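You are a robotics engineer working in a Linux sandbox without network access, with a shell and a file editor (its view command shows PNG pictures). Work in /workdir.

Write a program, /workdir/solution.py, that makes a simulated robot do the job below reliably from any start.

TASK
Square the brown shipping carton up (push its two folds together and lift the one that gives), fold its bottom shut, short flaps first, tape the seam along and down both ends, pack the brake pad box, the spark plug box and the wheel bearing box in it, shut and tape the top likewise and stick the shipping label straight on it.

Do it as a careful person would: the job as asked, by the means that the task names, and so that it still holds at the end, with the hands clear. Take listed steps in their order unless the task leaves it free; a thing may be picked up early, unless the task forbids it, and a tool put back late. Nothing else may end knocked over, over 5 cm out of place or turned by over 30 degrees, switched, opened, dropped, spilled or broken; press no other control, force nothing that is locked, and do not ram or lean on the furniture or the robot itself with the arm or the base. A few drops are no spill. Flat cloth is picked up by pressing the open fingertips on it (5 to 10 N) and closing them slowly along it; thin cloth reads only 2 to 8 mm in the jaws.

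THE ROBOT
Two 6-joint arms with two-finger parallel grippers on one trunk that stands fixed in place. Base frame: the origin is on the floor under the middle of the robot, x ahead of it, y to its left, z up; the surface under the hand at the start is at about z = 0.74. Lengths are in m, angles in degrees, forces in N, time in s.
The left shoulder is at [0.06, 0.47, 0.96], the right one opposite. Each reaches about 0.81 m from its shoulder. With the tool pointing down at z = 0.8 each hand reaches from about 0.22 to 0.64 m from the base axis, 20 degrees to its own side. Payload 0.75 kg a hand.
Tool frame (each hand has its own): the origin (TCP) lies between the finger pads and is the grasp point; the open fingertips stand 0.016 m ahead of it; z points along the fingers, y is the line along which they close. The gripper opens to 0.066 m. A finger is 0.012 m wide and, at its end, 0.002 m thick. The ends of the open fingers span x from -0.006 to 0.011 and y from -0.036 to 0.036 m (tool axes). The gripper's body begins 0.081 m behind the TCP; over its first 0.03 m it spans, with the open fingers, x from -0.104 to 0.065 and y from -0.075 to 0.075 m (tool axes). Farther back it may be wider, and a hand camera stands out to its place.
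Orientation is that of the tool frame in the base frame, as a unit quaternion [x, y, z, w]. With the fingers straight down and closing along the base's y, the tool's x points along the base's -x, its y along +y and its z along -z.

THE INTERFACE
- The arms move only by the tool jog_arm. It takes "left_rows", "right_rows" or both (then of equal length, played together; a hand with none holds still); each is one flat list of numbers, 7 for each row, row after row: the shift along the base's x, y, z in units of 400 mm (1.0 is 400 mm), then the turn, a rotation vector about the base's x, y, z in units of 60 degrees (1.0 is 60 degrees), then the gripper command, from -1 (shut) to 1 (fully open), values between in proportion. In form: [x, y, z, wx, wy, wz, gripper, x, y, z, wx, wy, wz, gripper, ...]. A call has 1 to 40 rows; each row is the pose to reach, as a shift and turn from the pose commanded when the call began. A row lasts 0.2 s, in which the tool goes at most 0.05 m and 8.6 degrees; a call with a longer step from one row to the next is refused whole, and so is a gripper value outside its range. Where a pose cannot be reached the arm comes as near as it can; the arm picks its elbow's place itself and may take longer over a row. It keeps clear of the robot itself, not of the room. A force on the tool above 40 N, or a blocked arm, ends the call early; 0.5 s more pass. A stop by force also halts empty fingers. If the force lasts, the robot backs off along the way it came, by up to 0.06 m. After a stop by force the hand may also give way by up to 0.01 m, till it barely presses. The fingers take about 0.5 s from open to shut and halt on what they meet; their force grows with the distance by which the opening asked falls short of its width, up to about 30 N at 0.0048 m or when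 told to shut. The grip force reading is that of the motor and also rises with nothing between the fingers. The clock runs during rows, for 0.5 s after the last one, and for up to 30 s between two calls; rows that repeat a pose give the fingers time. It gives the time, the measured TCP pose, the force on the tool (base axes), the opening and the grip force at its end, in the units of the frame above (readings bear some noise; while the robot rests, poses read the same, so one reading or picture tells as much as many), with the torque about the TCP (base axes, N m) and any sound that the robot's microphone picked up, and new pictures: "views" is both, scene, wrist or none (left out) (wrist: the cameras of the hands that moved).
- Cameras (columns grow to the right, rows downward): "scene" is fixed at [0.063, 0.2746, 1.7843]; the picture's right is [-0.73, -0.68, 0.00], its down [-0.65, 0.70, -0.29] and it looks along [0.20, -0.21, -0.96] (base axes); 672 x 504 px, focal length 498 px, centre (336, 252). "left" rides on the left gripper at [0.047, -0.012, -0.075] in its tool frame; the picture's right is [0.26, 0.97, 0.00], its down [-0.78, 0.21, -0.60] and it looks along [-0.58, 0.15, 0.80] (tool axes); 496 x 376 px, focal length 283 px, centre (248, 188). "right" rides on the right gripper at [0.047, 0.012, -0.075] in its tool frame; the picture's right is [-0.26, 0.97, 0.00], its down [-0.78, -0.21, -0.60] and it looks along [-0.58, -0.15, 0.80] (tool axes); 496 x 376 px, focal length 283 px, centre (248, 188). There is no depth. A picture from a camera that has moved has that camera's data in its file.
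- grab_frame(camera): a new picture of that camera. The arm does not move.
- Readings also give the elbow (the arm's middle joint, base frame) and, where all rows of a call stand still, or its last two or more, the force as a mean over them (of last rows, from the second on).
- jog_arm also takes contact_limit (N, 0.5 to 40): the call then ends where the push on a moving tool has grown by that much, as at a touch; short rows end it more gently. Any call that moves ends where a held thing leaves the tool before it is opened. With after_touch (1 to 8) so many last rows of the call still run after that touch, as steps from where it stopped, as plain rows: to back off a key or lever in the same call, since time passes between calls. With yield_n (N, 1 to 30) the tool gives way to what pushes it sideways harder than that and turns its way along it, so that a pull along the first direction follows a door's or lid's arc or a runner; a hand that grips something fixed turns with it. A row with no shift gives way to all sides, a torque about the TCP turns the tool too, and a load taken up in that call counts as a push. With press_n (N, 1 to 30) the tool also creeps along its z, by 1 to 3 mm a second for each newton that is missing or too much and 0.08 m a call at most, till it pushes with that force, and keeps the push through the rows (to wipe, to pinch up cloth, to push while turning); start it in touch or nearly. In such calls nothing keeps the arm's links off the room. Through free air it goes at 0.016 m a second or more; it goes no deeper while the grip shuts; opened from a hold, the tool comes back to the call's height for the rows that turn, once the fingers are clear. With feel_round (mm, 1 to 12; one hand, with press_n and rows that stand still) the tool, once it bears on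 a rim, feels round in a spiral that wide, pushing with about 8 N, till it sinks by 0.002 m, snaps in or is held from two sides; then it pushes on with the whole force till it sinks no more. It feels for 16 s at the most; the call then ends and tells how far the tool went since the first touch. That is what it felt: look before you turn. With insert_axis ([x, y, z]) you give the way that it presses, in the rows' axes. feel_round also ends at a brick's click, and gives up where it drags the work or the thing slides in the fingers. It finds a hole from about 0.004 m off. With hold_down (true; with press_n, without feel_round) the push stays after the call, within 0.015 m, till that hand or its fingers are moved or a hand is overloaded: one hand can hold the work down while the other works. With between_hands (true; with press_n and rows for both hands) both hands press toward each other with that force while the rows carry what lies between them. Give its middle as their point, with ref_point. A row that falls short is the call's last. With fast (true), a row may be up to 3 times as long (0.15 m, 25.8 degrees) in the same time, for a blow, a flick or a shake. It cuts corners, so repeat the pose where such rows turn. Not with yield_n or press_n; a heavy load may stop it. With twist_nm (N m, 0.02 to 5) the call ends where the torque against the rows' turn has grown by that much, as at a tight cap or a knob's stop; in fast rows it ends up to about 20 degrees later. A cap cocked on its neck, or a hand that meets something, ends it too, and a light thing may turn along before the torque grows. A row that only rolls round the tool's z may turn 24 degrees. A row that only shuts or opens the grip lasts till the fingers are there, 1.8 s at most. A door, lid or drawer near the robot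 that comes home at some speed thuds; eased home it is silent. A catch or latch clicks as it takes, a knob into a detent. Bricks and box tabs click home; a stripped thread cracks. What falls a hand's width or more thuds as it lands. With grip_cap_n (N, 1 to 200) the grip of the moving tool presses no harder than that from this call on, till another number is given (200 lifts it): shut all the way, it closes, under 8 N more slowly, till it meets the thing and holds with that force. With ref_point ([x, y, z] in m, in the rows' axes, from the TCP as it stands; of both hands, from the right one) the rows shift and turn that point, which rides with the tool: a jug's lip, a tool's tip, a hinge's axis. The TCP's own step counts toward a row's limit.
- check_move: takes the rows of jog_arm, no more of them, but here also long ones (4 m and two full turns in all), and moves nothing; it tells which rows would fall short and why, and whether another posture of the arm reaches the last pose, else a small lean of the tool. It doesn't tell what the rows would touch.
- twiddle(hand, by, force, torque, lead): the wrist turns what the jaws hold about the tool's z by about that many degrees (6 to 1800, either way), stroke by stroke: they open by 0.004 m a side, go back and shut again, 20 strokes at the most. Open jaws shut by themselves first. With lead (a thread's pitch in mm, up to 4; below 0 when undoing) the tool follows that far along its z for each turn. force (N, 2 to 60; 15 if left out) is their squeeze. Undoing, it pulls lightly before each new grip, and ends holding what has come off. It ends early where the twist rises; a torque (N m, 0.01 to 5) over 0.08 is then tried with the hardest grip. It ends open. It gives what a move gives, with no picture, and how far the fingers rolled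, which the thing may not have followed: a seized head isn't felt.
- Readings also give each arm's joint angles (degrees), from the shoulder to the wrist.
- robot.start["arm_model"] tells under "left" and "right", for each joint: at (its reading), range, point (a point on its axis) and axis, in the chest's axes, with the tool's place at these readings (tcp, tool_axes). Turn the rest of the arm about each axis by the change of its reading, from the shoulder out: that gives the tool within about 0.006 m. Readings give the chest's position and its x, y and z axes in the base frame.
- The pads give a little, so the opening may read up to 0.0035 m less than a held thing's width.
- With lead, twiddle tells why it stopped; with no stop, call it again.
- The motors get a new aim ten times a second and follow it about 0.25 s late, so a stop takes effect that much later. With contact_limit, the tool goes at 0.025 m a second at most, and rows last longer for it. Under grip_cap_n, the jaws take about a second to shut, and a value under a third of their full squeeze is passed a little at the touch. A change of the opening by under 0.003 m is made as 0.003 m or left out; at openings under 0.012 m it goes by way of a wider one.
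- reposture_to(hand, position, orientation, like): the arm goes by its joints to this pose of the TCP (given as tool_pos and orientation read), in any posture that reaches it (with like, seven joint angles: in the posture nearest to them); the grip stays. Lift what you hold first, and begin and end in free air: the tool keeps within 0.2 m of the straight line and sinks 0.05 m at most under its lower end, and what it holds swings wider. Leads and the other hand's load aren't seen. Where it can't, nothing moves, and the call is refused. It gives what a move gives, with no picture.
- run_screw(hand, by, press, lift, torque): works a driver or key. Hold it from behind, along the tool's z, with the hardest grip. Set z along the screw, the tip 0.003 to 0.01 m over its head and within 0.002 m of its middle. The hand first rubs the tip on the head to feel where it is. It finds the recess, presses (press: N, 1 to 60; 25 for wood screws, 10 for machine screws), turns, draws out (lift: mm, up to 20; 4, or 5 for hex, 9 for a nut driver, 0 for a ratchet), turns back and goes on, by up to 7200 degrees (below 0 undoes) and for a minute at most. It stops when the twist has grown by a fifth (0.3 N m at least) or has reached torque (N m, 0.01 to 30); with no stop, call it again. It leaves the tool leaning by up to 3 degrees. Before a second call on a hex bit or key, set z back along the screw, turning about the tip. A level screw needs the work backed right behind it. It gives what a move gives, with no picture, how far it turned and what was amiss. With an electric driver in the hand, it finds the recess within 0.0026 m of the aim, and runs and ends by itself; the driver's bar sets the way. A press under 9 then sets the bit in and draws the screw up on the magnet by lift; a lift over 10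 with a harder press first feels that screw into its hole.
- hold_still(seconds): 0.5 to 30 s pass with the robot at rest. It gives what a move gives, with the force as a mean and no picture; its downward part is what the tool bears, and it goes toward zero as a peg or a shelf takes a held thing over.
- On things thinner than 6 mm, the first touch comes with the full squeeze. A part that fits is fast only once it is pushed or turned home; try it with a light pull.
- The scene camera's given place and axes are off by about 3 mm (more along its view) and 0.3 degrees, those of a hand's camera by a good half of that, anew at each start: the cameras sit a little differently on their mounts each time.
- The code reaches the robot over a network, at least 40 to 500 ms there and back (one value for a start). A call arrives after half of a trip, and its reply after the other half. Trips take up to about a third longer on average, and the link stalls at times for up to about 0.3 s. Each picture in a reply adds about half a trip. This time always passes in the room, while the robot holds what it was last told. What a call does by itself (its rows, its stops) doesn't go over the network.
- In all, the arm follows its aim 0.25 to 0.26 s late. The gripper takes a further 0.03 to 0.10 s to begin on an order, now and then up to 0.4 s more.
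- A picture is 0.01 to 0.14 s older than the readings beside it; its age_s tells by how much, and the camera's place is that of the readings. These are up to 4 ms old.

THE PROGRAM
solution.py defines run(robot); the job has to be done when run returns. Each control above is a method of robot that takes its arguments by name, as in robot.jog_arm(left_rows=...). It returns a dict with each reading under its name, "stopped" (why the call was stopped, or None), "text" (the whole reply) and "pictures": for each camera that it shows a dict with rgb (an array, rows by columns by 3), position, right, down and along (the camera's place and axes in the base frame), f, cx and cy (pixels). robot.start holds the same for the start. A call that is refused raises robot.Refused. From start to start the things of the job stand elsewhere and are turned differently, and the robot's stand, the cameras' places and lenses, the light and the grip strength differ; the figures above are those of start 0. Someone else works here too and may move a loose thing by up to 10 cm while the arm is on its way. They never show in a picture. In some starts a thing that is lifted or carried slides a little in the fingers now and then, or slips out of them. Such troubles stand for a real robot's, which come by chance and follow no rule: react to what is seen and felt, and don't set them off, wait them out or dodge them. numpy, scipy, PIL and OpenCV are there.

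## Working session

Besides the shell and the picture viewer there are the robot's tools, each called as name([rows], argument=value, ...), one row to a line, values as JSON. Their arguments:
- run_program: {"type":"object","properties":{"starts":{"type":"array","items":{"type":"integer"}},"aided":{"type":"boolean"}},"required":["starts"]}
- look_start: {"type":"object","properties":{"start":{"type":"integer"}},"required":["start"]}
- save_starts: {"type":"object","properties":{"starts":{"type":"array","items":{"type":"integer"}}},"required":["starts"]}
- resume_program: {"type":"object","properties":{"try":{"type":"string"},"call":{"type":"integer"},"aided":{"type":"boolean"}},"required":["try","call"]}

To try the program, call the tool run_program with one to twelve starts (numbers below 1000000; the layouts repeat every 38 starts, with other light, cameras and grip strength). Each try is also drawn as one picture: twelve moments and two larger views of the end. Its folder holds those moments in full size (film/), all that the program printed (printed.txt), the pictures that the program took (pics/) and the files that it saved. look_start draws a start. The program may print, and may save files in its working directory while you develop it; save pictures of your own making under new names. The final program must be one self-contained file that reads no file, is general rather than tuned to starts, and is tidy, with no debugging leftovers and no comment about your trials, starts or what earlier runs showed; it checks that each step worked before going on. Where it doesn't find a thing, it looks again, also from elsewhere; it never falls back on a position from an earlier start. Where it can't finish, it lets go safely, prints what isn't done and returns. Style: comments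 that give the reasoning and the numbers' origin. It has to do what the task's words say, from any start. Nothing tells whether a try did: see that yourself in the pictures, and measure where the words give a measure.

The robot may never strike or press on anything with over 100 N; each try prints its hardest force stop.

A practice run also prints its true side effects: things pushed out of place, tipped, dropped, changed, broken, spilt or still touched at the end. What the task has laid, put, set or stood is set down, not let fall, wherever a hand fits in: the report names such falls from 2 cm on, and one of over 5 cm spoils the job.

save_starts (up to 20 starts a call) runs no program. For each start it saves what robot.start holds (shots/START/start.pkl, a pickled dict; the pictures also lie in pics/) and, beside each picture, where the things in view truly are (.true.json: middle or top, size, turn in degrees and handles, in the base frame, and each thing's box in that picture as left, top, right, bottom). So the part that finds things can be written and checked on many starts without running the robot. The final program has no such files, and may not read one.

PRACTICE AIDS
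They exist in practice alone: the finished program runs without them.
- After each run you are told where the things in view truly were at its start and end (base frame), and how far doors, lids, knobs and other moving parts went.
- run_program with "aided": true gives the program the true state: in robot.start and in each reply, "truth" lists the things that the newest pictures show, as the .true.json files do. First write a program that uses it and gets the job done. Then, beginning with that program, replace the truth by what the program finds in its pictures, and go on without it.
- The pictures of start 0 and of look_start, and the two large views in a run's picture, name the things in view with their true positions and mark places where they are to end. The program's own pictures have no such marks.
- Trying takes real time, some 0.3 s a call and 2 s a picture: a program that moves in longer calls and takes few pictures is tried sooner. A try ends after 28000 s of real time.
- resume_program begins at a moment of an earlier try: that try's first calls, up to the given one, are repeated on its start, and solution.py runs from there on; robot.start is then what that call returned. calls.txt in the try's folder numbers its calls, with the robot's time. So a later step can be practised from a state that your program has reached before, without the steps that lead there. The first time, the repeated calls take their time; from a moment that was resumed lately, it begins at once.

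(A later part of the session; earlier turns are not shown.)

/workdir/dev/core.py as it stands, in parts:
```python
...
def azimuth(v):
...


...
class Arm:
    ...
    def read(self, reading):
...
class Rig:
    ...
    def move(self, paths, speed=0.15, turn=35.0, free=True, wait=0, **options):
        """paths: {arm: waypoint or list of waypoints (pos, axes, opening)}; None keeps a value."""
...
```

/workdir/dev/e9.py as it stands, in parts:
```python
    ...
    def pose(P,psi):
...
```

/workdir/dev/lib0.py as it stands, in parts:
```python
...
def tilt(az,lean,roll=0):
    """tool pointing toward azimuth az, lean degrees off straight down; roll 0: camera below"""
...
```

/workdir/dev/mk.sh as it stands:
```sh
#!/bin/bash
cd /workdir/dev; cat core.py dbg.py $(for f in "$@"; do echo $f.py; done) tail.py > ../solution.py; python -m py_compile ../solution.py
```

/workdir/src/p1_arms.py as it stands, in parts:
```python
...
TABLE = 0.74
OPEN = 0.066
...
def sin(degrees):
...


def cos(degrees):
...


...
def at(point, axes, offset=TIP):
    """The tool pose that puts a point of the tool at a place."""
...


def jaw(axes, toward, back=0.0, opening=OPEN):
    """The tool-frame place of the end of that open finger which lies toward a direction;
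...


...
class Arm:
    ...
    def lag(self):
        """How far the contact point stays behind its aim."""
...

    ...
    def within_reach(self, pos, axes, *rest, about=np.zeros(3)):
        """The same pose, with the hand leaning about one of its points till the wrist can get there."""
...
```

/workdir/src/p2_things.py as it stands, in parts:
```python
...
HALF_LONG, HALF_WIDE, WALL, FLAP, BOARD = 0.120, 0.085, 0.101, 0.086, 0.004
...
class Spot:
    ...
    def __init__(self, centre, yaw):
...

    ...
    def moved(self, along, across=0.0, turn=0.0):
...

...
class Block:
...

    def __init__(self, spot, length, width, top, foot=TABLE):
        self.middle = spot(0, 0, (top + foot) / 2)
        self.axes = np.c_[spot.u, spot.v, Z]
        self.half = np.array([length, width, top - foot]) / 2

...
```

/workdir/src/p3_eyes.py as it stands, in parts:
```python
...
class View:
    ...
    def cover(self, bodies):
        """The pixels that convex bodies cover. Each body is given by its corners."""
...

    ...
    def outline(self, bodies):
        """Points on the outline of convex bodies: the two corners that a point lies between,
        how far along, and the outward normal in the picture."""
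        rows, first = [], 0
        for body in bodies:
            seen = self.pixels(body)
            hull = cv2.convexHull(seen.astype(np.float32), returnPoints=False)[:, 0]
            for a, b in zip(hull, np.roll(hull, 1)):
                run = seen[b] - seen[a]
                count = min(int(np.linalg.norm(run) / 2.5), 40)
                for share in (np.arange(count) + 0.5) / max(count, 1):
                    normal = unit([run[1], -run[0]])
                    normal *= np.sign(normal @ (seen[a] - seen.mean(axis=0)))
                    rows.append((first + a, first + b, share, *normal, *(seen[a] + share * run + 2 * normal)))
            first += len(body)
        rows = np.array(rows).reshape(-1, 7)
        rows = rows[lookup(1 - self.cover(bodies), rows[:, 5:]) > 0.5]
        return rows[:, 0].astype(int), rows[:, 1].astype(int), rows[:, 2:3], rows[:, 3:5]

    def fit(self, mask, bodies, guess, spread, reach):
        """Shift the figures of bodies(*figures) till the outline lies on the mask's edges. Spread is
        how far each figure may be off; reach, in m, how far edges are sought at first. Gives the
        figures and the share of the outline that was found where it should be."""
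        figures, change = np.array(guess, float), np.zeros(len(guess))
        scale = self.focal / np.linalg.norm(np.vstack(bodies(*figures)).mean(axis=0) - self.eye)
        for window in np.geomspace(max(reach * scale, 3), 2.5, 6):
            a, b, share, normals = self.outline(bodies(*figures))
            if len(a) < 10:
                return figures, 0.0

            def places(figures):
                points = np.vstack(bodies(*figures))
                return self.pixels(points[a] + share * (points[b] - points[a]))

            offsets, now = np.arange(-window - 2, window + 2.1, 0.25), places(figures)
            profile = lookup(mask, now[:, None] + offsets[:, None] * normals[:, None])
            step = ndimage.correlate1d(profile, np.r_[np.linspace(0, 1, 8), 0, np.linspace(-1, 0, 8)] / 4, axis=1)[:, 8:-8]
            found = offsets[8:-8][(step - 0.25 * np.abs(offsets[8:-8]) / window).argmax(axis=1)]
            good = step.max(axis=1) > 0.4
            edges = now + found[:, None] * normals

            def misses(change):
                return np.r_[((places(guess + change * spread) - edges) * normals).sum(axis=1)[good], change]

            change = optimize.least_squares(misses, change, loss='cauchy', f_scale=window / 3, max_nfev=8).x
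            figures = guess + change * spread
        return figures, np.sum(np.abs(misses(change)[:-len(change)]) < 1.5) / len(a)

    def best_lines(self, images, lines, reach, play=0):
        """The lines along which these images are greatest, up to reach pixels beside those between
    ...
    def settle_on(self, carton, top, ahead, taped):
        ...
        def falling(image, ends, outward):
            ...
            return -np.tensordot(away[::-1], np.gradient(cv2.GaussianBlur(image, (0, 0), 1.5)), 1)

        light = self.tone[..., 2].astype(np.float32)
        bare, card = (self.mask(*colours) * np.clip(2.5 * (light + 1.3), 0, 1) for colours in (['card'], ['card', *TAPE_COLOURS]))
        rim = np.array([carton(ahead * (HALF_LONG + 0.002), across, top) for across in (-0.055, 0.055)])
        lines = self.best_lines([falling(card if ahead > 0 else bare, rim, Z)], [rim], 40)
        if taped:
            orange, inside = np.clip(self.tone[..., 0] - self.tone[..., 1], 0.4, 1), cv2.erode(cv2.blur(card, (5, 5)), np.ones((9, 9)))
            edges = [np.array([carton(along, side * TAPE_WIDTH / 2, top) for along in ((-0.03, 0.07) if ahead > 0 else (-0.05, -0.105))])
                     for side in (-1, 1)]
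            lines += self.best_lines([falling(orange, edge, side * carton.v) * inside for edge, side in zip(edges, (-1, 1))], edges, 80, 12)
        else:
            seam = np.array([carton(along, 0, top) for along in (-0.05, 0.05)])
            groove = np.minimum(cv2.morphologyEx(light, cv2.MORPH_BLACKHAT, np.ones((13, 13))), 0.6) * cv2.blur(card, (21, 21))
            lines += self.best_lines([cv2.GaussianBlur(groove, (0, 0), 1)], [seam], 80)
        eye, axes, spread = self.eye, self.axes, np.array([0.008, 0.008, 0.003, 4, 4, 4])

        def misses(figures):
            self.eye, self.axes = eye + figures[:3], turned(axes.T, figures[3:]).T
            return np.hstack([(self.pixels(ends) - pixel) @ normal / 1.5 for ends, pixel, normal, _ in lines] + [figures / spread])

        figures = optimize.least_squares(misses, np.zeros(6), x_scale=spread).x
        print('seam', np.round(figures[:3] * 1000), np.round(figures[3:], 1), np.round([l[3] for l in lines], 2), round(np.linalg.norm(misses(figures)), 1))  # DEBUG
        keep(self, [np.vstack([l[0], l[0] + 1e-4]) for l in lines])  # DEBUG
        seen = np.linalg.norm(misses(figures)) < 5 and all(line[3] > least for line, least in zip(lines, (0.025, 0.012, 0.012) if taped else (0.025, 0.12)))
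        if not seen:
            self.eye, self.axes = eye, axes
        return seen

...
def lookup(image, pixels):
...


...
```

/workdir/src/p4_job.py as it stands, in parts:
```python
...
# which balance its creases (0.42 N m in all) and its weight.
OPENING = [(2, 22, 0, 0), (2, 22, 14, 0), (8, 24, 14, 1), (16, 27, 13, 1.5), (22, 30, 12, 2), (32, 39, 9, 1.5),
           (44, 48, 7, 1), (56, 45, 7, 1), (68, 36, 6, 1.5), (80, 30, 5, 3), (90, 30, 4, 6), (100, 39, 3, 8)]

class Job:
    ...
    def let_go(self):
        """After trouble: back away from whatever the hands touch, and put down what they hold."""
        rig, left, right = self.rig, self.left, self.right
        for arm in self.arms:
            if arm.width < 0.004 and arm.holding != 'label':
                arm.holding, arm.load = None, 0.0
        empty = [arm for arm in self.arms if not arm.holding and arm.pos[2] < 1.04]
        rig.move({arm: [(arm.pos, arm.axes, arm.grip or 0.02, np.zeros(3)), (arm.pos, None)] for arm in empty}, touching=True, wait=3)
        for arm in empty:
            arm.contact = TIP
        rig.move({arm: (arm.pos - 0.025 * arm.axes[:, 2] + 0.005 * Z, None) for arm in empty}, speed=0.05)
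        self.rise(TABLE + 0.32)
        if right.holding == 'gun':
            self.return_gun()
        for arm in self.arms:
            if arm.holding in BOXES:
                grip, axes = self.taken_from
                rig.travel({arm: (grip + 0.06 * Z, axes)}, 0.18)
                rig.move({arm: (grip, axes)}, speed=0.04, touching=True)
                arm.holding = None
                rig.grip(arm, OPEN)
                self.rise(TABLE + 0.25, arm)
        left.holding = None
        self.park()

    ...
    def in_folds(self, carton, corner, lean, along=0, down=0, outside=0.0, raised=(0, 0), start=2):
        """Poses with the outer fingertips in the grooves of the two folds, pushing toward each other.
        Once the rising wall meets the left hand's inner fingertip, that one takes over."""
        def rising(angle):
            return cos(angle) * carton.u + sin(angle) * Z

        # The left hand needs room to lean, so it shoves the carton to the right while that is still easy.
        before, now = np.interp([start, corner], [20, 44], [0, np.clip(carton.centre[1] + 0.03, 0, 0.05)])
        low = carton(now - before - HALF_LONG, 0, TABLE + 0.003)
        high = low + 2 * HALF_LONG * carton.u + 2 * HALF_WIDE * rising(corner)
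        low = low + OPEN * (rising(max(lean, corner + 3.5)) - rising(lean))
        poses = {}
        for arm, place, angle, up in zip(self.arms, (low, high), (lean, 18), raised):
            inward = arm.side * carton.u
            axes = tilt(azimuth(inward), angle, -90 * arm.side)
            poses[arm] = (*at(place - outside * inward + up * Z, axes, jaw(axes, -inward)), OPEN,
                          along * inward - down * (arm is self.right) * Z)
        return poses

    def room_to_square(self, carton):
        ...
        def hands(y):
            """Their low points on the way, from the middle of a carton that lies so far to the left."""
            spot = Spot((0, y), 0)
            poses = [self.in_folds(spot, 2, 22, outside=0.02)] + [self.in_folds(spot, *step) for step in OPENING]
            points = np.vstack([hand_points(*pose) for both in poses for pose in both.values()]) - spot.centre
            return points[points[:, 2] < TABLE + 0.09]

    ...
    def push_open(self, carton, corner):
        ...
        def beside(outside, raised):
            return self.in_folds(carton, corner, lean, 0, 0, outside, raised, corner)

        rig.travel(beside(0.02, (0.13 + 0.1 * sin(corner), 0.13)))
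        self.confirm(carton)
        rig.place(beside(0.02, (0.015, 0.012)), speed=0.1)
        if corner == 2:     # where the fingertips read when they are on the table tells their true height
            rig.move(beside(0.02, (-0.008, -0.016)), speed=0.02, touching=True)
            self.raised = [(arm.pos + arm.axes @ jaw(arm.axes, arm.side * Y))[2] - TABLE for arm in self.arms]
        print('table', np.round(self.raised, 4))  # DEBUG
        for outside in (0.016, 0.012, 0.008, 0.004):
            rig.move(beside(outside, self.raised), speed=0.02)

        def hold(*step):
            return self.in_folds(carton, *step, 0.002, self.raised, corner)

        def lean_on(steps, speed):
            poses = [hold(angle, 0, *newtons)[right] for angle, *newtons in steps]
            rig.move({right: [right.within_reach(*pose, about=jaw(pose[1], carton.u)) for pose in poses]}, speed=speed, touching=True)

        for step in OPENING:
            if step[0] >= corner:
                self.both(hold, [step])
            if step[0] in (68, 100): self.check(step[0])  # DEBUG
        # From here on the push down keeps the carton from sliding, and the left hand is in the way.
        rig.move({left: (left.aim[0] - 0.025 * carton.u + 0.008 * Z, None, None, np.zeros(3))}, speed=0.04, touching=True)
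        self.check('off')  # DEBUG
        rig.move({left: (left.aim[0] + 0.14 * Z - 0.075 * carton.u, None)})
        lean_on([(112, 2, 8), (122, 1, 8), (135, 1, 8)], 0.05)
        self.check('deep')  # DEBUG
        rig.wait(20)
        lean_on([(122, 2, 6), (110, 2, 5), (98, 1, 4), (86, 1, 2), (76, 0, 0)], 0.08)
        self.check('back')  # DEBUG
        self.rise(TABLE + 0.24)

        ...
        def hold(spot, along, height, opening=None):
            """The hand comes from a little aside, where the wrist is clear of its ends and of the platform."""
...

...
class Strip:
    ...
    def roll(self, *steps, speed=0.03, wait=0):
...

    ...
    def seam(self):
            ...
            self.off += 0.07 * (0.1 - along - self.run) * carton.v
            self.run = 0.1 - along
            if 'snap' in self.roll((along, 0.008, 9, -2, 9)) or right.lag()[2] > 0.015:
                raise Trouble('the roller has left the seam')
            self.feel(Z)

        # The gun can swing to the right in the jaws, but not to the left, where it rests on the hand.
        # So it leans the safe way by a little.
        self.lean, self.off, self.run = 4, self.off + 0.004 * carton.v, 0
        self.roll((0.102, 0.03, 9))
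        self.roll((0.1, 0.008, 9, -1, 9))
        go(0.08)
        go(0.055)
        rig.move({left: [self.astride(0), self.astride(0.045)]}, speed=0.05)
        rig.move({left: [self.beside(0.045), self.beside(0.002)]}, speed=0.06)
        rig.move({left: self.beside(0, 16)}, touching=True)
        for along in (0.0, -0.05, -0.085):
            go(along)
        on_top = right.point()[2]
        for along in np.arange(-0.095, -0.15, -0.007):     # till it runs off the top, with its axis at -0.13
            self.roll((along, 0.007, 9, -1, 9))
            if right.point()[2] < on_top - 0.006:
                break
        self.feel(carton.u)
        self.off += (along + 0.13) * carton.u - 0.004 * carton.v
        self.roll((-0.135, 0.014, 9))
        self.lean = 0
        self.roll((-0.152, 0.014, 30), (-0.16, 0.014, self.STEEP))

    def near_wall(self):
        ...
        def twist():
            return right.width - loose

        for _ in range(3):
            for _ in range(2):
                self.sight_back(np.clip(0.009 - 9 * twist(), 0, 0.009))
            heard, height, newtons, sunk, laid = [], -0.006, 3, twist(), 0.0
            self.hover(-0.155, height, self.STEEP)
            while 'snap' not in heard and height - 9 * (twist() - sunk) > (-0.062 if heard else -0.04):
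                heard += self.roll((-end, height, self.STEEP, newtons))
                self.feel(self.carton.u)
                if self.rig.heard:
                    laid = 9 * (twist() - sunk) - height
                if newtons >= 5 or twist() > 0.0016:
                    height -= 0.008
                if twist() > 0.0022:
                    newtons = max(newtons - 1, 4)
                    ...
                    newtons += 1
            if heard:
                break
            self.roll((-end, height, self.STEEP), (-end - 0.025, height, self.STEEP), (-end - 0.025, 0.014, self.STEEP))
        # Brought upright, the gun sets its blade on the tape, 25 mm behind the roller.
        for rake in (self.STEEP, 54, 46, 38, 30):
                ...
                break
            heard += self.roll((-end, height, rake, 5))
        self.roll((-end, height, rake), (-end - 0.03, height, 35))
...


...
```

```bash
cd /workdir; cat src/dbg.py src/dbg_eyes.py src/mk.sh dev/s.py dev/lib.py; cat dev/mockall.sh; nproc; free -g
```

```text
# ---- debug helpers
import pickle, traceback
np.set_printoptions(linewidth=200, suppress=True, precision=4)
CLIPS = []; SHOTS = []; DATA = []
def clips():
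    if CLIPS:
        c = max(CLIPS, key=lambda c: np.abs(c[1] - c[2]).max())
        if np.abs(c[1] - c[2]).max() > 12: print('CLIP', len(CLIPS), c[0][0], c[1][3:].astype(int), c[2][3:].astype(int))
        CLIPS.clear()
def remark(r):
    rem = [l for l in r['text'].split('\n') if l and not l.startswith(('left_', 'right_', 'chest', 'time_s', 'left joints', 'right joints', 'stops so far', 'heard: rip', 'heard: snap'))]
    if rem: print('REMARK', r['time_s'], rem)
def short_names(r):
    return {t['name'].replace('brown shipping carton', 'C').replace(' flap', '').replace('bottom', 'bot').replace('C ', ''): t for t in r.get('truth', [])}
def truth(rig, cam='scene'):
    r = rig.robot.grab_frame(camera=cam); SHOTS.append((cam, np.asarray(r['pictures'][cam]['position']).tolist(), int(np.asarray(r['pictures'][cam]['rgb'], int).sum()), r.get('truth')))
    return short_names(r)
def corner(T):
    for k, f in (('left wall', 0), ('right wall', 0), ('back wall', 1)):
        if k in T: return 180 - T[k]['now'] if f else T[k]['now']
def state(rig, cam='scene', names=(), T=None):
    T = T or truth(rig, cam); c = T.get('C', {})
    print('  t', rig.time, 'ang', corner(T), c.get('centre'), 'yaw', c.get('yaw'), 'tilt', c.get('tilt'), {k: round(v['now']) for k, v in sorted(T.items()) if k.endswith(('top', 'bot')) and abs(v['now']) > 2},
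          [(k[:5], v.get('centre'), v.get('yaw'), v.get('tilt')) for k, v in T.items() if any(n in k for n in names)] or '')
    return T
def show(*arms):
    for a in arms: print(' ', a.name[0], 'lag', np.round(a.lag() * 1000).astype(int), 'F', np.round(a.force).astype(int), 'at', np.round(a.point(), 3), 'q', np.round(a.joints).astype(int), end='')
    print()
def resumed(rig):
    for a in rig.arms:
        if rig.robot.start[a.name + '_grasp_force'] > 8: a.grip = 0
def guarded(f):
    def run(robot):
        try: f(robot)
        except Exception: print(traceback.format_exc()[-900:])
        pickle.dump(SHOTS, open('truths.pkl', 'wb')); pickle.dump(DATA, open('data.pkl', 'wb')); print('\n' * 3 + ' ' * 3000)
    return run
def _check(self, what, cam='scene', *names):
    print('--', what, end=' '); show(*self.arms); state(self.rig, cam, names)
def _check_gun(self, what, top):
    c, R = self.carton, self.right; T = truth(self.rig); g = T.get('red tape gun'); F = np.c_[c.u, c.v, Z]
    G = R.axes @ self.seat.T; I = lambda x: ' '.join('%d' % round(v) for v in x); true = ''
    mid = [np.array(T[k]['centre']) + 0.122 * c.u * np.sign((c.centre - T[k]['centre']) @ c.u) for k in ('left wall', 'right wall') if k in T]
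    if mid: self.mid = mid[0] * [1, 1, 0]
    mid = getattr(self, 'mid', c.centre)
    if g:
        d = unit(np.array(g['centre']) - g['handles'][0]); z = G[:, 2] * [1, 1, 0]; z = unit(z) * sin(g.get('tilt', 90)) + Z * cos(g.get('tilt', 90)); z = unit(z - d * (z @ d)); Gt = np.c_[d, np.cross(z, d), z] @ rot(Z, -10.3)
        place = (g['centre'] + Gt @ GUN_ROLLER - mid - top * Z) @ F
        true = 'TRUE %s psi %.0f hv %.0f t%d' % (I(1000 * (g['centre'] + Gt @ GUN_ROLLER - mid - top * Z) @ F), math.degrees(math.atan2(Gt[:, 0] @ c.u, -Gt[2, 0])), 1000 * (g['handles'][0] - mid) @ c.v, g.get('tilt', 0))
    print('--', what if isinstance(what, str) else I(np.array(what) * [1000, 1000, 1, 1, 1, 1, 1000][:len(what)]), '| rol', I(1000 * (R.point() - c(0, 0, top)) @ F), '| F', I(R.force @ F), '|',
          true, ('box ' + I(1000 * (mid - c.centre) @ F[:, :2])) * isinstance(what, str), 'w%.1f' % (1000 * R.width), ''.join(h[0] for h in self.rig.heard), 'o', I(turn_between(R.aim[1], R.axes) @ F))
    DATA.append(dict(what=what, q=R.joints.copy(), read=(R.pos, R.axes), gun=g, push=R.push.copy(), seat=self.seat, yaw=c.yaw, w=R.width))
    return place if g else None
Job.check, Job.check_gun = _check, _check_gun
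def face(d, o, a, b, w, h, px=0.0005):
    i, j = np.meshgrid(np.arange(w / px), np.arange(h / px)); P = o + i[..., None] * px * a + j[..., None] * px * b - d['position']
    z = P @ d['along']; return cv2.remap(np.ascontiguousarray(d['rgb']), (d['cx'] + d['f'] * (P @ d['right']) / z - 0.5).astype('f4'), (d['cy'] + d['f'] * (P @ d['down']) / z - 0.5).astype('f4'), cv2.INTER_CUBIC)
KEPT = [0]
def keep(view, bodies):
    im = cv2.resize(view.rgb[..., ::-1], None, fx=2, fy=2, interpolation=cv2.INTER_CUBIC); P = np.vstack(bodies); a, b, t, n = view.outline(bodies)
    for p in view.pixels(P[a] + t * (P[b] - P[a])): cv2.circle(im, (int(2 * p[0] + 1), int(2 * p[1] + 1)), 1, (255, 255, 0), -1)
    if im.shape[1] > 1000:
        c = np.clip(np.int32(2 * view.pixels(P.mean(0))), [248, 188], [im.shape[1] - 248, im.shape[0] - 188]); im = im[c[1] - 188:c[1] + 188, c[0] - 248:c[0] + 248]
    else: im = cv2.resize(im, None, fx=0.5, fy=0.5, interpolation=cv2.INTER_AREA)
    KEPT[0] += 1; cv2.imwrite('fit%02d.jpg' % KEPT[0], im)
def _report(self, name, spot, share, corner_=None):
    T = short_names(self.rig.last); t = None; more = ''
    if name == 'carton':
        yaw = next((T[k]['yaw'] for k in ('C', 'inside') if k in T), None)
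        for p, q in (('left wall', 'right wall'), ('C', 'back wall')):
            if p in T and q in T and yaw is not None: t = Spot((np.array(T[p]['centre']) + T[q]['centre']) / 2, yaw); break
        more = 'corner %.1f true %s' % (corner_, corner(T)) + ' ' + str({k: round(v['now']) for k, v in sorted(T.items()) if k.endswith(('top', 'bot')) and abs(v['now']) > 2})
    elif name == 'lying':
        more = 'corner %.1f true %s' % (corner_, corner(T))
        if 'C' in T: t = Spot(T['C']['centre'], T['C']['yaw'])
    else:
        k = {'gun': 'red tape gun', 'label': 'shipping label'}.get(name, name)
        if k in T: t = Spot(T[k]['centre'], T[k]['yaw'] + 90 * (name == 'label'))
    print('SEE', name[:6], spot, '%.2f' % share, '' if t is None else 'err %.0f %.0f %.0f' % (*(1000 * (spot.centre - t.centre)[:2]), wrap(spot.yaw - t.yaw, 90)), more)
def _show_tape(self, view):
    c, top = self.carton, self.hinge + BOARD; KEPT[0] += 1
    cv2.imwrite('fit%02d.jpg' % KEPT[0], face(self.rig.last['pictures']['scene'], c(-0.2, 0.15, top), c.u, -c.v, 0.3968, 0.3008, 0.0008)[..., ::-1])
Job.report, Job.show_tape, Job.keep = _report, _show_tape, staticmethod(keep)
def do(job, first=0, last=99):
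    for what, step in job.steps()[first:last]:
        print('=====', what, job.rig.time); step()
#!/bin/bash
# mk.sh main.py : debug build
cd /workdir/src; cat p1_arms.py dbg.py p2_things.py $(ls p3_*.py 2>/dev/null) p4_job.py dbg_eyes.py "$@" > ../solution.py; python -m py_compile ../solution.py
#!/usr/bin/env python3
"""s.py RUN [starts...] : one compact block a start"""
import sys, glob, re
run = sys.argv[1]; starts = sys.argv[2:] or sorted((d.split('start')[1] for d in glob.glob(f'/workdir/runs/{run}_start*')), key=int)
AB = {'square': 'SQ', 'stand': 'UP', 'turn it': 'TURN', "bottom's short": 'bS', "bottom's long": 'bL', 'tape the bottom': 'bT', 'turn the carton': 'FLIP', 'set it': 'SET', 'brake': 'P1', 'spark': 'P2', 'wheel': 'P3', "top's short": 'tS', "top's long": 'tL', 'tape the top': 'tT', 'stick': 'LAB'}
for st in starts:
    out = f'## {st}:'; last = ''
    for l in open(f'/workdir/runs/{run}_start{st}/printed.txt'):
        l = l.rstrip()
        if l.startswith('====='):
            k = next((v for a, v in AB.items() if a in l), '?'); out += ('\n ' if k in ('bT', 'FLIP', 'tS', 'tT', 'LAB') else ' ') + k
        elif l.startswith('Trying'): out += ' [!' + l.split(': ', 1)[1][:60] + ']'
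        elif l.startswith(('Not done', 'All done', 'The label')): out += '\n ' + l[:40]
        elif l.startswith('REMARK'): out += ' R(' + re.sub(r'[^a-z0-9 ]', '', l.split('[', 1)[1])[:18] + ')' if 'R(' not in out[-24:] else '+'
        elif l.startswith(('CHEAT', 'REPOSTURE', 'slide box')): out += ' ' + l[:9]
        elif l.startswith('goal'): out += ' slide'
        elif l.startswith('bared') and int(l.split()[1]) > 8: out += ' ' + l
        elif l.startswith('laid'): out += ' laid%.0f' % (1000 * float(l.split()[1]))
        elif l.startswith('label '): out += ' ' + re.sub(r'\.?\s+', ' ', l)
        elif l.startswith('roller'): out += ' rol' + re.sub(r'\.?\s+', ' ', l[6:]).replace('.]', ']')
        elif l.startswith('SEE') and float(re.search(r'\) (\S+)', l).group(1)) < 0.6: out += ' see:' + l.split()[1] + re.search(r'\) 0?(\S+)', l).group(1)
        elif l.startswith('-- ') and 'TRUE' in l:
            w = l[3:].split(' |')[0]; t = re.search(r'TRUE (\S+) (\S+) (\S+)', l).groups(); h = re.search(r' w(\S+) (\w*)', l)
            heard = h.group(2) if h.group(2) != 'o' else ''; n = w.split()
            if w in ('sight', 'back'): out += f' {w}({t[0]} {t[1]} {t[2]})'
            elif len(n) == 5 and n[2] == '9':
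                if n[0] in ('100', '0', '-85') or 's' in heard: out += f' v{t[1]}' + heard
                elif heard: out += heard
            elif len(n) == 4 and n[2] == '0': out += f' far{n[3]}({t[1]},{t[2]}){heard}'
            elif len(n) == 4 and n[0] == '-136': out += f' n{n[3]}({t[1]},{t[2]},{float(h.group(1)):.1f}){heard}' if n[2] == '63' else f' k{n[2]}{heard}'
            elif 's' in heard: out += ' SNAP'
        elif l.startswith('-- '): last = l.split()[1]
        elif l.startswith('  t ') and last in ('68', '100', 'off', 'back'): out += ' ' + l.split()[3]; last = ''
        elif l.startswith('  t ') and last in ('short', 'long'): out += '(' + ' '.join(v for v in re.findall(r": (\d+)", l) if int(v) > 30) + ')'; last = ''
        elif l.startswith(('Traceback', '  File')) or 'Error' in l: out += '\n' + l[:150]
    print(out)
import sys, json, glob, os, pickle
import numpy as np, cv2
src = ''.join(open('/workdir/src/' + f).read() for f in ('p1_arms.py', 'dbg.py', 'p2_things.py', 'p3_eyes.py', 'p4_job.py', 'dbg_eyes.py'))
exec(compile(src, 'sol', 'exec'), globals())
def pic(path):
    d = json.load(open(path[:-4] + '.json')); d = d.get('camera', d) if isinstance(d.get('camera'), dict) else d
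    d['rgb'] = cv2.imread(path)[..., ::-1].copy()
    for k in ('position', 'right', 'down', 'along'): d[k] = np.array(d[k], float)
    return d
os.makedirs('/tmp/w', exist_ok=True); os.chdir('/tmp/w')
#!/bin/bash
cd /workdir; (python dev/mock.py $(seq 0 18) > /tmp/m0.txt 2>&1 & sleep 2; python dev/mock.py $(seq 19 37) > /tmp/m1.txt 2>&1; wait)
cat /tmp/m0.txt /tmp/m1.txt | sed -E "s/\| ([0-9]{2})[a-z' ]{6,14}\//| \1\//g; s/'//g; s/cost 0.0//" | cut -c1-${1:-200}
2
               total        used        free      shared  buff/cache   available
Mem:               3           0           3           0           0           3
Swap:              0           0           0
```

```bash
cd /workdir; ls pics | head; ls runs/100_start4 | head -80 | tr '\n' ' '; grep -n "Trying\|^close\|REMARK\|SEE gun\|CLIP\|REPOST" runs/100_start4/printed.txt | cut -c1-210 | tail -42
```

```text
calls.txt data.pkl film.png fit01.jpg fit02.jpg fit03.jpg fit04.jpg fit05.jpg fit06.jpg fit07.jpg fit08.jpg fit09.jpg fit10.jpg fit11.jpg fit12.jpg fit13.jpg fit14.jpg fit15.jpg fit16.jpg fit17.jpg fit18.jpg fit19.jpg fit20.jpg fit21.jpg fit22.jpg fit23.jpg fit24.jpg fit25.jpg fit26.jpg fit27.jpg fit28.jpg fit29.jpg fit30.jpg fit31.jpg fit32.jpg fit33.jpg fit34.jpg fit35.jpg fit36.jpg fit37.jpg fit38.jpg fit39.jpg fit40.jpg fit41.jpg fit42.jpg fit43.jpg fit44.jpg fit45.jpg fit46.jpg fit47.jpg fit48.jpg fit49.jpg fit50.jpg fit51.jpg printed.txt solution.py truths.pkl 2:SEE gun (0.4339,-0.4341,11.7) 0.93 err 2 -3 2 
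29:REMARK 126.7 ["left hand out of reach, approached as far as the arm can: row 23 (row 23: the arm can't take that pose from this posture; short by 0.01 m and 2.0 degrees)"]
38:Trying to fold the bottom's short flaps: a hand does not get to its place.
62:SEE gun (0.4338,-0.4340,11.7) 0.93 err 2 -3 2 
63:close [-15.   0.  -6.] [ 0.3  1.8 -1.3] 0.78
67:close [-11.   1.  25.] [ 0.  -7.1  0. ] 0.77
70:close [-1.  1. -4.] [0.  1.6 0. ] 0.61
135:REMARK 641.3 ["right hand out of reach, approached as far as the arm can: row 11 (row 11: the arm can't take that pose from this posture; short by 0.013 m and 2.0 degrees)"]
136:REMARK 642.5 ["right hand out of reach, approached as far as the arm can: row 1 (row 1: the arm can't take that pose from this posture; short by 0.022 m and 4.0 degrees)"]
148:close [-5.  1.  2.] [-1.3  0.2 -0.4] 1.0
163:close [-8.  5.  5.] [-3.2  0.4 -2.4] 0.99
174:close [-1.  6. -0.] [-0.3 -2.7  0.9] 0.96
203:SEE gun (0.4400,-0.4457,15.6) 0.97 err 2 -4 2 
204:close [-12.  21.  -2.] [4.6 0.6 1.4] 0.72
208:close [-3. 13. 43.] [ 0.  -6.7  0. ] 0.82
211:close [ 0.  2. -5.] [ 0.  -1.1  0. ] 0.69
219:CLIP 6 l [-51  10  58] [-2  6 10]
248:Trying to tape the top: the tape does not reach down the near end.
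252:SEE gun (0.4443,-0.4481,10.8) 0.96 err 2 -3 2 
253:REMARK 1200.7 ['right hand out of reach, approached as far as the arm can: row 11 (row 11: joint 6 at its end (1 is at the shoulder); short by 0.004 m and 5.0 degrees)']
254:REMARK 1201.7 ["right hand out of reach, approached as far as the arm can: row 1 (row 1: the arm can't take that pose from this posture; short by 0.005 m and 5.0 degrees)"]
255:close [-10.  21.  -4.] [5.3 0.6 1.1] 0.73
260:Trying to tape the top: the seam is not where it should be.
264:SEE gun (0.4453,-0.4464,14.2) 0.97 err 2 -2 1 
265:REMARK 1314.7 ["right hand out of reach, approached as far as the arm can: row 10 (row 10: the arm can't take that pose from this posture; short by 0.004 m and 4.0 degrees)"]
266:REMARK 1315.9 ["right hand out of reach, approached as far as the arm can: row 1 (row 1: the arm can't take that pose from this posture; short by 0.01 m and 8.0 degrees)"]
267:close [-12.  20.   1.] [4.2 2.  1.5] 0.69
268:REMARK 1336.3 ["right hand out of reach, approached as far as the arm can: row 8 (row 8: the arm can't take that pose from this posture; short by 0.005 m and 1.0 degrees)"]
273:Trying to tape the top: the seam is not where it should be.
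277:SEE gun (0.4377,-0.4446,10.9) 0.96 err 2 -3 2 
278:REMARK 1430.5 ['right hand out of reach, approached as far as the arm can: row 11 (row 11: joint 6 at its end (1 is at the shoulder); short by 0.006 m and 5.0 degrees)']
279:close [-10.  22.  -4.] [5.5 0.4 1.2] 0.76
280:REMARK 1444.4 ['stopped in row 1 (right hand): the force on the tool passed its limit at 40 N (the readings are from after the stop); the commanded pose is now the measured one']
281:Trying to tape the top: stopped in row 1 (right hand): the force on the tool passed its limit at 40 N (the readings are from after the stop); the commanded pose is now the measured one.
284:CLIP 5 r [-133  -12  -59] [ -89   -9 -103]
285:REMARK 1455.8 ['right hand out of reach, approached as far as the arm can: row 16 (row 16: joint 4 at its end (1 is at the shoulder); short by 0.002 m and 4.0 degrees)', 'heard: thud']
```

```bash
cd /workdir; cat dev/mock.py
```

```text
"""offline kinematic check: load the debug build with an ideal rig and ideal eyes"""
import sys, pickle, numpy as np, types, os, subprocess
sys.path.insert(0,'/workdir/dev')
src=''.join(open('/workdir/src/'+f).read() for f in ['p1_arms.py','dbg.py','p2_things.py','p3_eyes.py','p4_job.py','dbg_eyes.py'])
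open('/tmp/built.py','w').write(src); sys.path.insert(0,'/tmp')
import built as S
from built import *
from layouts import things
def pic(s,cam='scene'):
    d=pickle.load(open(f'/workdir/shots/{s}/start.pkl','rb'))['pictures'][cam]; return {k:np.array(v) if k!='f' else v for k,v in d.items()}
def load(p):
    import json; d=json.load(open(p.replace('.png','.json'))); d={k:np.array(v) if isinstance(v,list) else v for k,v in d.items()}; d['rgb']=cv2.imread(p)[...,::-1].copy(); return d
def flat_of(T):
    for k,d in (('',0.085),(' back wall',-0.085),(' left wall',0.12),(' right wall',-0.12)):
        n='brown shipping carton'+k
        if n in T:
            yaw=next(T[m]['yaw'] for m in ('brown shipping carton','brown shipping carton inside') if m in T)
            return Spot(T[n]['centre'],yaw).moved(d)
def known(T):
    o={n:Spot(T[n]['centre'],T[n]['yaw']) for n in BOXES}; o['label']=Spot(T['shipping label']['centre'],T['shipping label']['yaw']+90)
    if 'red tape gun' in T: o['gun']=Spot(T['red tape gun']['centre'],T['red tape gun']['yaw'])
    return o
GUNS={3:(447,-349,-5),9:(507,-256,6),10:(384,-381,11),11:(520,-352,25),13:(472,-318,-5),15:(385,-331,10),16:(479,-383,-1),20:(470,-500,30),25:(604,-359,-14),32:(410,-352,0),35:(486,-377,21)}
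EDGES={**{s:0.25 for s in (2,7,8,12,16,22,25,29,30,31,33,34,35,37)},19:0.3}
class FakeRobot:
    def __init__(s,n): s.start=pickle.load(open(f'/workdir/shots/{n}/start.pkl','rb'))
    def reposture_to(s,**k): raise RuntimeError('reposture')
LOG=[]; LEAN={}; SW=[0]; SWING=float(os.environ.get('SWING',0))
def play(self,wanted,options):
    n=len(next(iter(wanted.values())))
    for i in range(n):
        for a,st in wanted.items():
            pos,axes,a.grip,a.push,a.slack,a.aim=st[i]; a.command=(pos,axes); a.pos,a.axes=a.aim; a.joints=a.inverse(a.pos,a.axes,a.joints); a.width=a.grip
            if a.grip==0 and ('grip_cap_n' in options or a.holding): a.width=self.next_width
        LOG.append((self.stage,[(a.pos,a.axes,a.joints.copy(),a.grip,a.load,a.command) for a in self.arms],self.free,self.job.state()))
    self.time+=0.2*n+0.8; CLIPS.clear(); self.heard+=['rip']
def mock(n,edge=None):
    S.print=lambda *a,**k:None
    S.Rig.play=play; S.Rig.stage=''; S.Rig.free=False; S.Rig.wait=lambda s,t:setattr(s,'time',s.time+t); S.Rig.look=lambda *a:None; S.View=lambda *a:None
    if not hasattr(S.Rig,'travel0'):
        S.Rig.travel0=S.Rig.travel
        def travel(s,*g): s.free=True; s.travel0(*g); s.free=False
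        S.Rig.travel=travel
    if not hasattr(S.Arm,'wr0'):
        S.Arm.wr0=S.Arm.within_reach
        def wr(a,pos,axes,*r,**kw):
            o=a.wr0(pos,axes,*r,**kw); d=np.linalg.norm(turn_between(axes,o[1]))
            if d>1: k=(LOG[-1][0][:2] if LOG else '',a.name[0]); LEAN[k]=max(LEAN.get(k,(0,0)),(round(d),round(float(pos[2]),3)))
            return o
        S.Arm.within_reach=wr
    LEAN.clear()
    if not hasattr(S.Strip,'seam0'):
        S.Strip.seam0=S.Strip.seam
        def seam(s): s.job.flaps=SHUT; s.seam0()
        S.Strip.seam=seam
    S.find_box=lambda *a:(None,0); S.find_stuck_label=lambda v,n,t:(n,1); S.Job.confirm=S.Job.show_tape=S.Job.check=S.Job.check_gun=S.Job.report=lambda *a:None; S.show=S.keep=lambda *a:None
    T=things(n); K=known(T); flat=[flat_of(T).moved(-0.085),2]
    if 'gun' not in K: g=GUNS[n]; K['gun']=Spot(np.array(g[:2])/1000,g[2])
    S.find_table_edge=lambda v:edge or EDGES.get(n,0.2); S.find_lying=lambda v:(flat[0],flat[1],1); S.Strip.sight_ahead=lambda s:s.hover(0.125,0.04,0) or 0; S.Strip.view=lambda *a:0; S.find_roller=lambda v,c,p:(p-SWING*c.v*(len(LOG)>SW[0]+60 and not SW.__setitem__(0,len(LOG))),1)
    j=S.Job(FakeRobot(n)); j.rig.job=j; j.flaps=None; S.Job.seat=None; j.notes=[]
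    def thing(v,name,*a): j.rig.next_width=BOXES[name][1] if name in BOXES else 0.022*(name=='gun'); return K[name],1
    S.find_thing=thing
    def fc(flaps,*more,view=None): j.park(); j.flaps=flaps; j.corner=90; return j.carton
    j.find_carton=fc; j.measure_gun=lambda *a:0; j.look_closely=lambda *a:(np.zeros(3),0.0)
    j.state=lambda:(dict(j.things),j.carton,j.hinge,j.flaps)
    sf=j.slide_flat
    def slide(a,b): sf(a,b); flat[0]=b; j.notes.append('slide')
    po=j.push_open
    def push_open(c,k): j.notes.append('cost %.3f'%j.cost(c)); po(c,k); flat[:]=c.moved(np.clip(c.centre[1]+0.03,0,0.05)+0.015),80
    j.push_open=push_open
    j.slide_flat=slide; sb=j.slide_box
    def slide_box(name,box):
        k=len(LOG); sb(name,box); arm=0 if box.centre[1]>0 else 1; P=np.array([l[1][arm][0] for l in LOG[k:]]); low=P[P[:,2]<P[:,2].min()+0.002]
        K[name]=Spot(box.centre+low[-1]-low[0],box.yaw); j.notes.append('box '+name[:3]+str(np.round((low[-1]-low[0])[:2]*1000)))
    j.slide_box=slide_box
    turns=[0]; qt=j.quarter_turn
    def quarter(*a): qt(*a); turns[0]+=1; j.flaps=None
    j.quarter_turn=quarter; S.find_on_end=lambda v,near:(near.moved(-0.025,0,12).moved(0.0545),1.0*(turns[0]==2)); S.find_standing=lambda v,near,*a:(near,90,0.7*(turns[0]==1)); S.taped=lambda *a:1.0
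    LOG.clear(); SW[0]=0; return j
sh=[np.array([0.06,0.47,0.96]),np.array([0.06,-0.47,0.96])]
def stats():
    out={}
    for st in dict.fromkeys(l[0] for l in LOG):
        L=[l for l in LOG if l[0]==st]; rows=[l[1] for l in L]; o=out[st]={}
        for k in (0,1):
            q=np.array([r[k][2] for r in rows]); room=np.minimum(q-JOINT_RANGE[:,0],JOINT_RANGE[:,1]-q); i,jj=np.unravel_index(room.argmin(),room.shape)
            w=np.array([r[k][0]-HAND*r[k][1][:,2] for r in rows]); d=np.linalg.norm(w-sh[k],axis=1)
            C=np.array([r[k][5][0]+hand_shape(r[k][3])@r[k][5][1].T for r in rows]); plat=np.hypot(np.maximum(C[...,0]-0.16,0),np.maximum(C[...,2]-0.83,0)).min(1)
            H=np.array([r[k][0]+hand_shape(r[k][3])@r[k][1].T for r in rows]); near=(1,'',0); box=(1,0)
            for i2,(l,h) in enumerate(zip(L,H)):
                th,c,hinge,flaps=l[3]
                if h[:,2].min()<0.85:
                    for n,sp in th.items():
                        if not((n=='gun' and 'tape' in st) or n in st): near=min(near,(clearance(h,blocks(n,sp)),n[:5],i2))
                if l[2] and c is not None and flaps is not None: box=min(box,(Block(c,0.25,0.18,hinge+FLAP*cos(min(flaps))+0.004).distance(h),i2))
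            gun=(1,0)
            for i2,(l,r) in enumerate(zip(L,rows)):
                th,c,hinge,flaps=l[3]
                if k and r[k][4] and l[2]:
                    Gp=r[k][0]+(np.vstack([np.vstack(tape_bodies())[::4]+GUN_ROLLER,[[-0.153,-0.017,0]]])-GUN_GRIP)@(r[k][1]@GUN_SEAT.T).T
                    gun=min(gun,(min(Block(c,0.25,0.18,hinge+0.055).distance(Gp),Gp[:,2].min()-TABLE,PLATFORM.distance(Gp)),i2))
            o['LR'[k]]=dict(gun=gun,room=(room.min(),jj,i),reach=(d.max(),d.argmax()),plat=(plat.min(),plat.argmin()),near=near,box=box,table=(H[...,2].min()-TABLE,0))
        hh=[np.linalg.norm((r[0][0]+hand_shape(r[0][3])@r[0][1].T)[:,None]-(r[1][0]+hand_shape(r[1][3])@r[1][1].T)[None],axis=2).min() for r in rows[::2]]
        o['hands']=(min(hh),2*int(np.argmin(hh))); o['n']=len(rows)
    return out
def problems():
    out=[]
    for st,o in stats().items():
        for k in 'LR':
            a=o[k]; p=[]
            if a['room'][0]<3: p.append('room %.0f j%d@%d'%a['room'])
            if a['reach'][0]>0.598: p.append('reach %.3f@%d'%a['reach'])
            if a['plat'][0]<0.03: p.append('plat %.3f@%d'%a['plat'])
            if a['near'][0]<0.006: p.append('near %.3f %s@%d'%a['near'])
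            if a['box'][0]<0.012: p.append('carton %.3f@%d'%a['box'])
            if a['gun'][0]<0.025: p.append('GUN %.3f@%d'%a['gun'])
            if p: out.append('%s/%d %s %s'%(st[:2]+st[-12:],o['n'],k,', '.join(p)))
        if o['hands'][0]<0.015: out.append('%s hands %.3f@%d'%(st[:2],*o['hands']))
    return out
if __name__=='__main__':
    for n in map(int,sys.argv[1:]):
        j=mock(n)
        for i,(what,step) in enumerate(j.steps()[:int(os.environ.get('LAST',99))]): 
            j.rig.stage='%02d %s'%(i,what)
            try: step()
            except Exception as e: j.notes.append('EXC %d %r'%(i,e)); break
        print(n,round(j.rig.time),j.notes,' '.join('%s%s:%d@%.2f'%(*k,*v) for k,v in LEAN.items()),*problems(),sep=' | ',flush=True)
```

```bash
cd /workdir; cp -r src dev/src_100; python - <<'EOF'
import re
def sub(path, old, new, count=1):
    s = open(path).read(); assert s.count(old) >= 1, (path, old[:60]); assert count != 1 or s.count(old) == 1, ('multi', old[:60])
    open(path, 'w').write(s.replace(old, new))
P2, P3, P4 = 'src/p2_things.py', 'src/p3_eyes.py', 'src/p4_job.py'
sub(P2, 'def __init__(self, spot, length, width, top, foot=TABLE):', 'def __init__(self, spot, length, width, top, foot=0.0):')
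# opening with shut left jaws
sub(P4, '''OPENING = [(2, 22, 0, 0), (2, 22, 14, 0), (8, 24, 14, 1), (16, 27, 13, 1.5), (22, 30, 12, 2), (32, 39, 9, 1.5),
           (44, 48, 7, 1), (56, 45, 7, 1), (68, 36, 6, 1.5), (80, 30, 5, 3), (90, 30, 4, 6), (100, 39, 3, 8)]''',
'''OPENING = [(2, 33, 0, 0), (2, 33, 14, 0), (8, 33, 14, 1), (16, 33, 13, 1.5), (22, 33, 12, 2), (32, 33, 9, 1.5),
           (44, 33, 7, 1), (56, 33, 6, 1), (68, 33, 5, 1.5), (80, 36, 4, 3), (92, 44, 3, 7)]''')
sub(P4, '''        """Poses with the outer fingertips in the grooves of the two folds, pushing toward each other.
        Once the rising wall meets the left hand's inner fingertip, that one takes over."""
        def rising(angle):
            return cos(angle) * carton.u + sin(angle) * Z

''', '''        """Poses with a fingertip in the groove of each fold, pushing toward each other. The right hand is
        open and hooks its outer finger under its fold. The left one is shut, to stay clear of the rising wall."""
''')
sub(P4, '''        low = carton(now - before - HALF_LONG, 0, TABLE + 0.003)
        high = low + 2 * HALF_LONG * carton.u + 2 * HALF_WIDE * rising(corner)
        low = low + OPEN * (rising(max(lean, corner + 3.5)) - rising(lean))
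        poses = {}
        for arm, place, angle, up in zip(self.arms, (low, high), (lean, 18), raised):
            inward = arm.side * carton.u
            axes = tilt(azimuth(inward), angle, -90 * arm.side)
            poses[arm] = (*at(place - outside * inward + up * Z, axes, jaw(axes, -inward)), OPEN,
                          along * inward - down * (arm is self.right) * Z)''',
'''        low = carton(now - before - HALF_LONG, 0, TABLE + 0.002)
        high = low + 2 * HALF_LONG * carton.u + 2 * HALF_WIDE * (cos(corner) * carton.u + sin(corner) * Z) + 0.001 * Z
        poses = {}
        for arm, place, angle, up, opening in zip(self.arms, (low, high), (lean, 18), raised, (0.0, OPEN)):
            inward = arm.side * carton.u
            axes = tilt(azimuth(inward), angle, -90 * arm.side)
            poses[arm] = (*at(place - outside * inward + up * Z, axes, jaw(axes, -inward, 0, opening)), opening,
                          along * inward - down * (arm is self.right) * Z)''')
sub(P4, 'self.in_folds(spot, 2, 22, outside=0.02)', 'self.in_folds(spot, *OPENING[0], outside=0.02)')
sub(P4, 'jaw(arm.axes, arm.side * Y))[2] - TABLE', 'jaw(arm.axes, arm.side * Y, 0, arm.grip))[2] - TABLE')
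sub(P4, '''        def lean_on(steps, speed):
            poses = [hold(angle, 0, *newtons)[right] for angle, *newtons in steps]
            rig.move({right: [right.within_reach(*pose, about=jaw(pose[1], carton.u)) for pose in poses]}, speed=speed, touching=True)
''', '''        def lean_on(*steps):
            poses = [hold(angle, 0, *newtons)[right] for angle, *newtons in steps]
            rig.move({right: [right.within_reach(*pose, about=jaw(pose[1], carton.u)) for pose in poses]}, speed=0.06, touching=True)
''')
sub(P4, "if step[0] in (68, 100): self.check(step[0])", "if step[0] in (22, 68, 92): self.check(step[0])")
sub(P4, '''        rig.move({left: (left.aim[0] - 0.025 * carton.u + 0.008 * Z, None, None, np.zeros(3))}, speed=0.04, touching=True)
''', '''        carton = carton.moved(-left.lag() @ carton.u)
        rig.move({left: (left.pos - 0.015 * carton.u + 0.025 * Z, None, None, np.zeros(3))}, speed=0.04, touching=True)
''')
sub(P4, '''        lean_on([(112, 2, 8), (122, 1, 8), (135, 1, 8)], 0.05)
''', '''        for angle in (104, 112, 120, 128, 135):
            lean_on((angle, 1 + (angle < 120), 8))
            # The wall is a stiff strut: if it keeps the hand outside its arc, the carton lies farther left than thought.
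            outside = -right.lag() @ (cos(angle) * carton.u + sin(angle) * Z)
            print('arc', round(1000 * outside))  # DEBUG
            if outside > 0.002:
                carton = carton.moved(outside * cos(angle) / (cos(angle) ** 2 + 0.05))
''')
sub(P4, "lean_on([(122, 2, 6), (110, 2, 5), (98, 1, 4), (86, 1, 2), (76, 0, 0)], 0.08)", "lean_on((122, 2, 6), (110, 2, 5), (98, 1, 4), (86, 1, 2), (76, 0, 0))")
# let_go
sub(P4, "(arm.pos, arm.axes, arm.grip or 0.02, np.zeros(3))", "(arm.pos, arm.axes, min(arm.width + 0.025, OPEN), np.zeros(3))")
# outer outline
sub(P3, '''        rows = rows[lookup(1 - self.cover(bodies), rows[:, 5:]) > 0.5]''', '''        cover = np.uint8(self.cover(bodies))
        cv2.drawContours(cover, cv2.findContours(cover, cv2.RETR_EXTERNAL, cv2.CHAIN_APPROX_SIMPLE)[0], -1, 1, cv2.FILLED)
        rows = rows[lookup(1.0 - cover, rows[:, 5:]) > 0.5]''')
sub(P3, '"""Points on the outline of convex bodies:', '"""Points on the outer outline of convex bodies:')
sub(P3, "np.sum(np.abs(misses(change)[:-len(change)]) < 1.5) / len(a)", "np.sum(np.abs(misses(change)[:-len(change)]) < 2.2) / len(a)")
# tape
sub(P4, "self.lean, self.off, self.run = 4, self.off + 0.004 * carton.v, 0", "self.lean, self.run = 4, 0")
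sub(P4, "self.off += (along + 0.13) * carton.u - 0.004 * carton.v", "self.off += (along + 0.13) * carton.u - (0.07 * self.run + 0.003) * carton.v")
sub(P4, "> (-0.062 if heard else -0.04):", "> (-0.046 if laid > 0.036 else -0.062 if heard else -0.04):")
sub(P4, "heard += self.roll((-end, height, rake, 5))", "heard += self.roll((-end, height, rake, 5 if rake > 40 else 7.5))")
sub(P3, "((-0.03, 0.07) if ahead > 0 else (-0.05, -0.105))", "((-0.075, 0.05) if ahead > 0 else (-0.05, -0.105))")
sub(P3, '''            lines += self.best_lines([falling(orange, edge, side * carton.v) * inside for edge, side in zip(edges, (-1, 1))], edges, 80, 12)''',
'''            found = self.best_lines([falling(orange, edge, side * carton.v) * inside for edge, side in zip(edges, (-1, 1))], edges, 80, 12)
            clear, faint = sorted(found, key=lambda line: -line[3])     # one edge may be lost in the tape's gloss
            lines += [clear, faint] if faint[3] > 0.008 else [clear]''')
sub(P3, "zip(lines, (0.025, 0.012, 0.012) if taped else (0.025, 0.12)))", "zip(lines, (0.025, 0.015 if taped else 0.12)))")
EOF
grep -n "def pack" -A48 src/p4_job.py | tail -26
```

```text
554-        arm.holding, self.taken_from = name, (grip, axes)
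555-        rig.move({arm: (grip + 0.22 * Z, axes)})
556-        axes = rot(carton.u, side * 20) @ tilt(carton.yaw, 0)
557-        low = floor + 0.024 * cos(20) + width / 2 * sin(20)
558-
559-        def inside(across, height):
560-            return carton(along - 0.003, side * across, height), axes
561-
562-        rig.travel({arm: [inside(0.022, 0.985), inside(0.032, low)]})
563-        self.confirm(carton)
564-        rig.place({arm: inside(0.022, 0.97)})
565-        arm.holding = None      # should it slip out now, it is inside
566-        for step in ((0.022, 0.9), (0.032, 0.86), (0.032, low - 0.005)):
567-            rig.move({arm: inside(*step)}, speed=0.05, touching=True)
568-        self.check('down', arm.name, name)  # DEBUG
569-        rig.grip(arm, OPEN)
570-        rig.move({arm: [inside(0.024, low + 0.025), inside(0.028, 0.86), inside(0.022, 0.9), inside(0.022, 0.985)]}, speed=0.08)
571-        self.check('packed', arm.name, 'box')  # DEBUG
572-        del self.things[name]
573-        box, share = find_box(self.scene(), name)
574-        if share > 0.5 and np.linalg.norm(box.centre - carton.centre) > HALF_LONG + 0.03:
575-            raise Trouble('the box lies outside')
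576-
577-    # -------------------------------------------------------------- the label
578-
579-    def stick_label(self):
```

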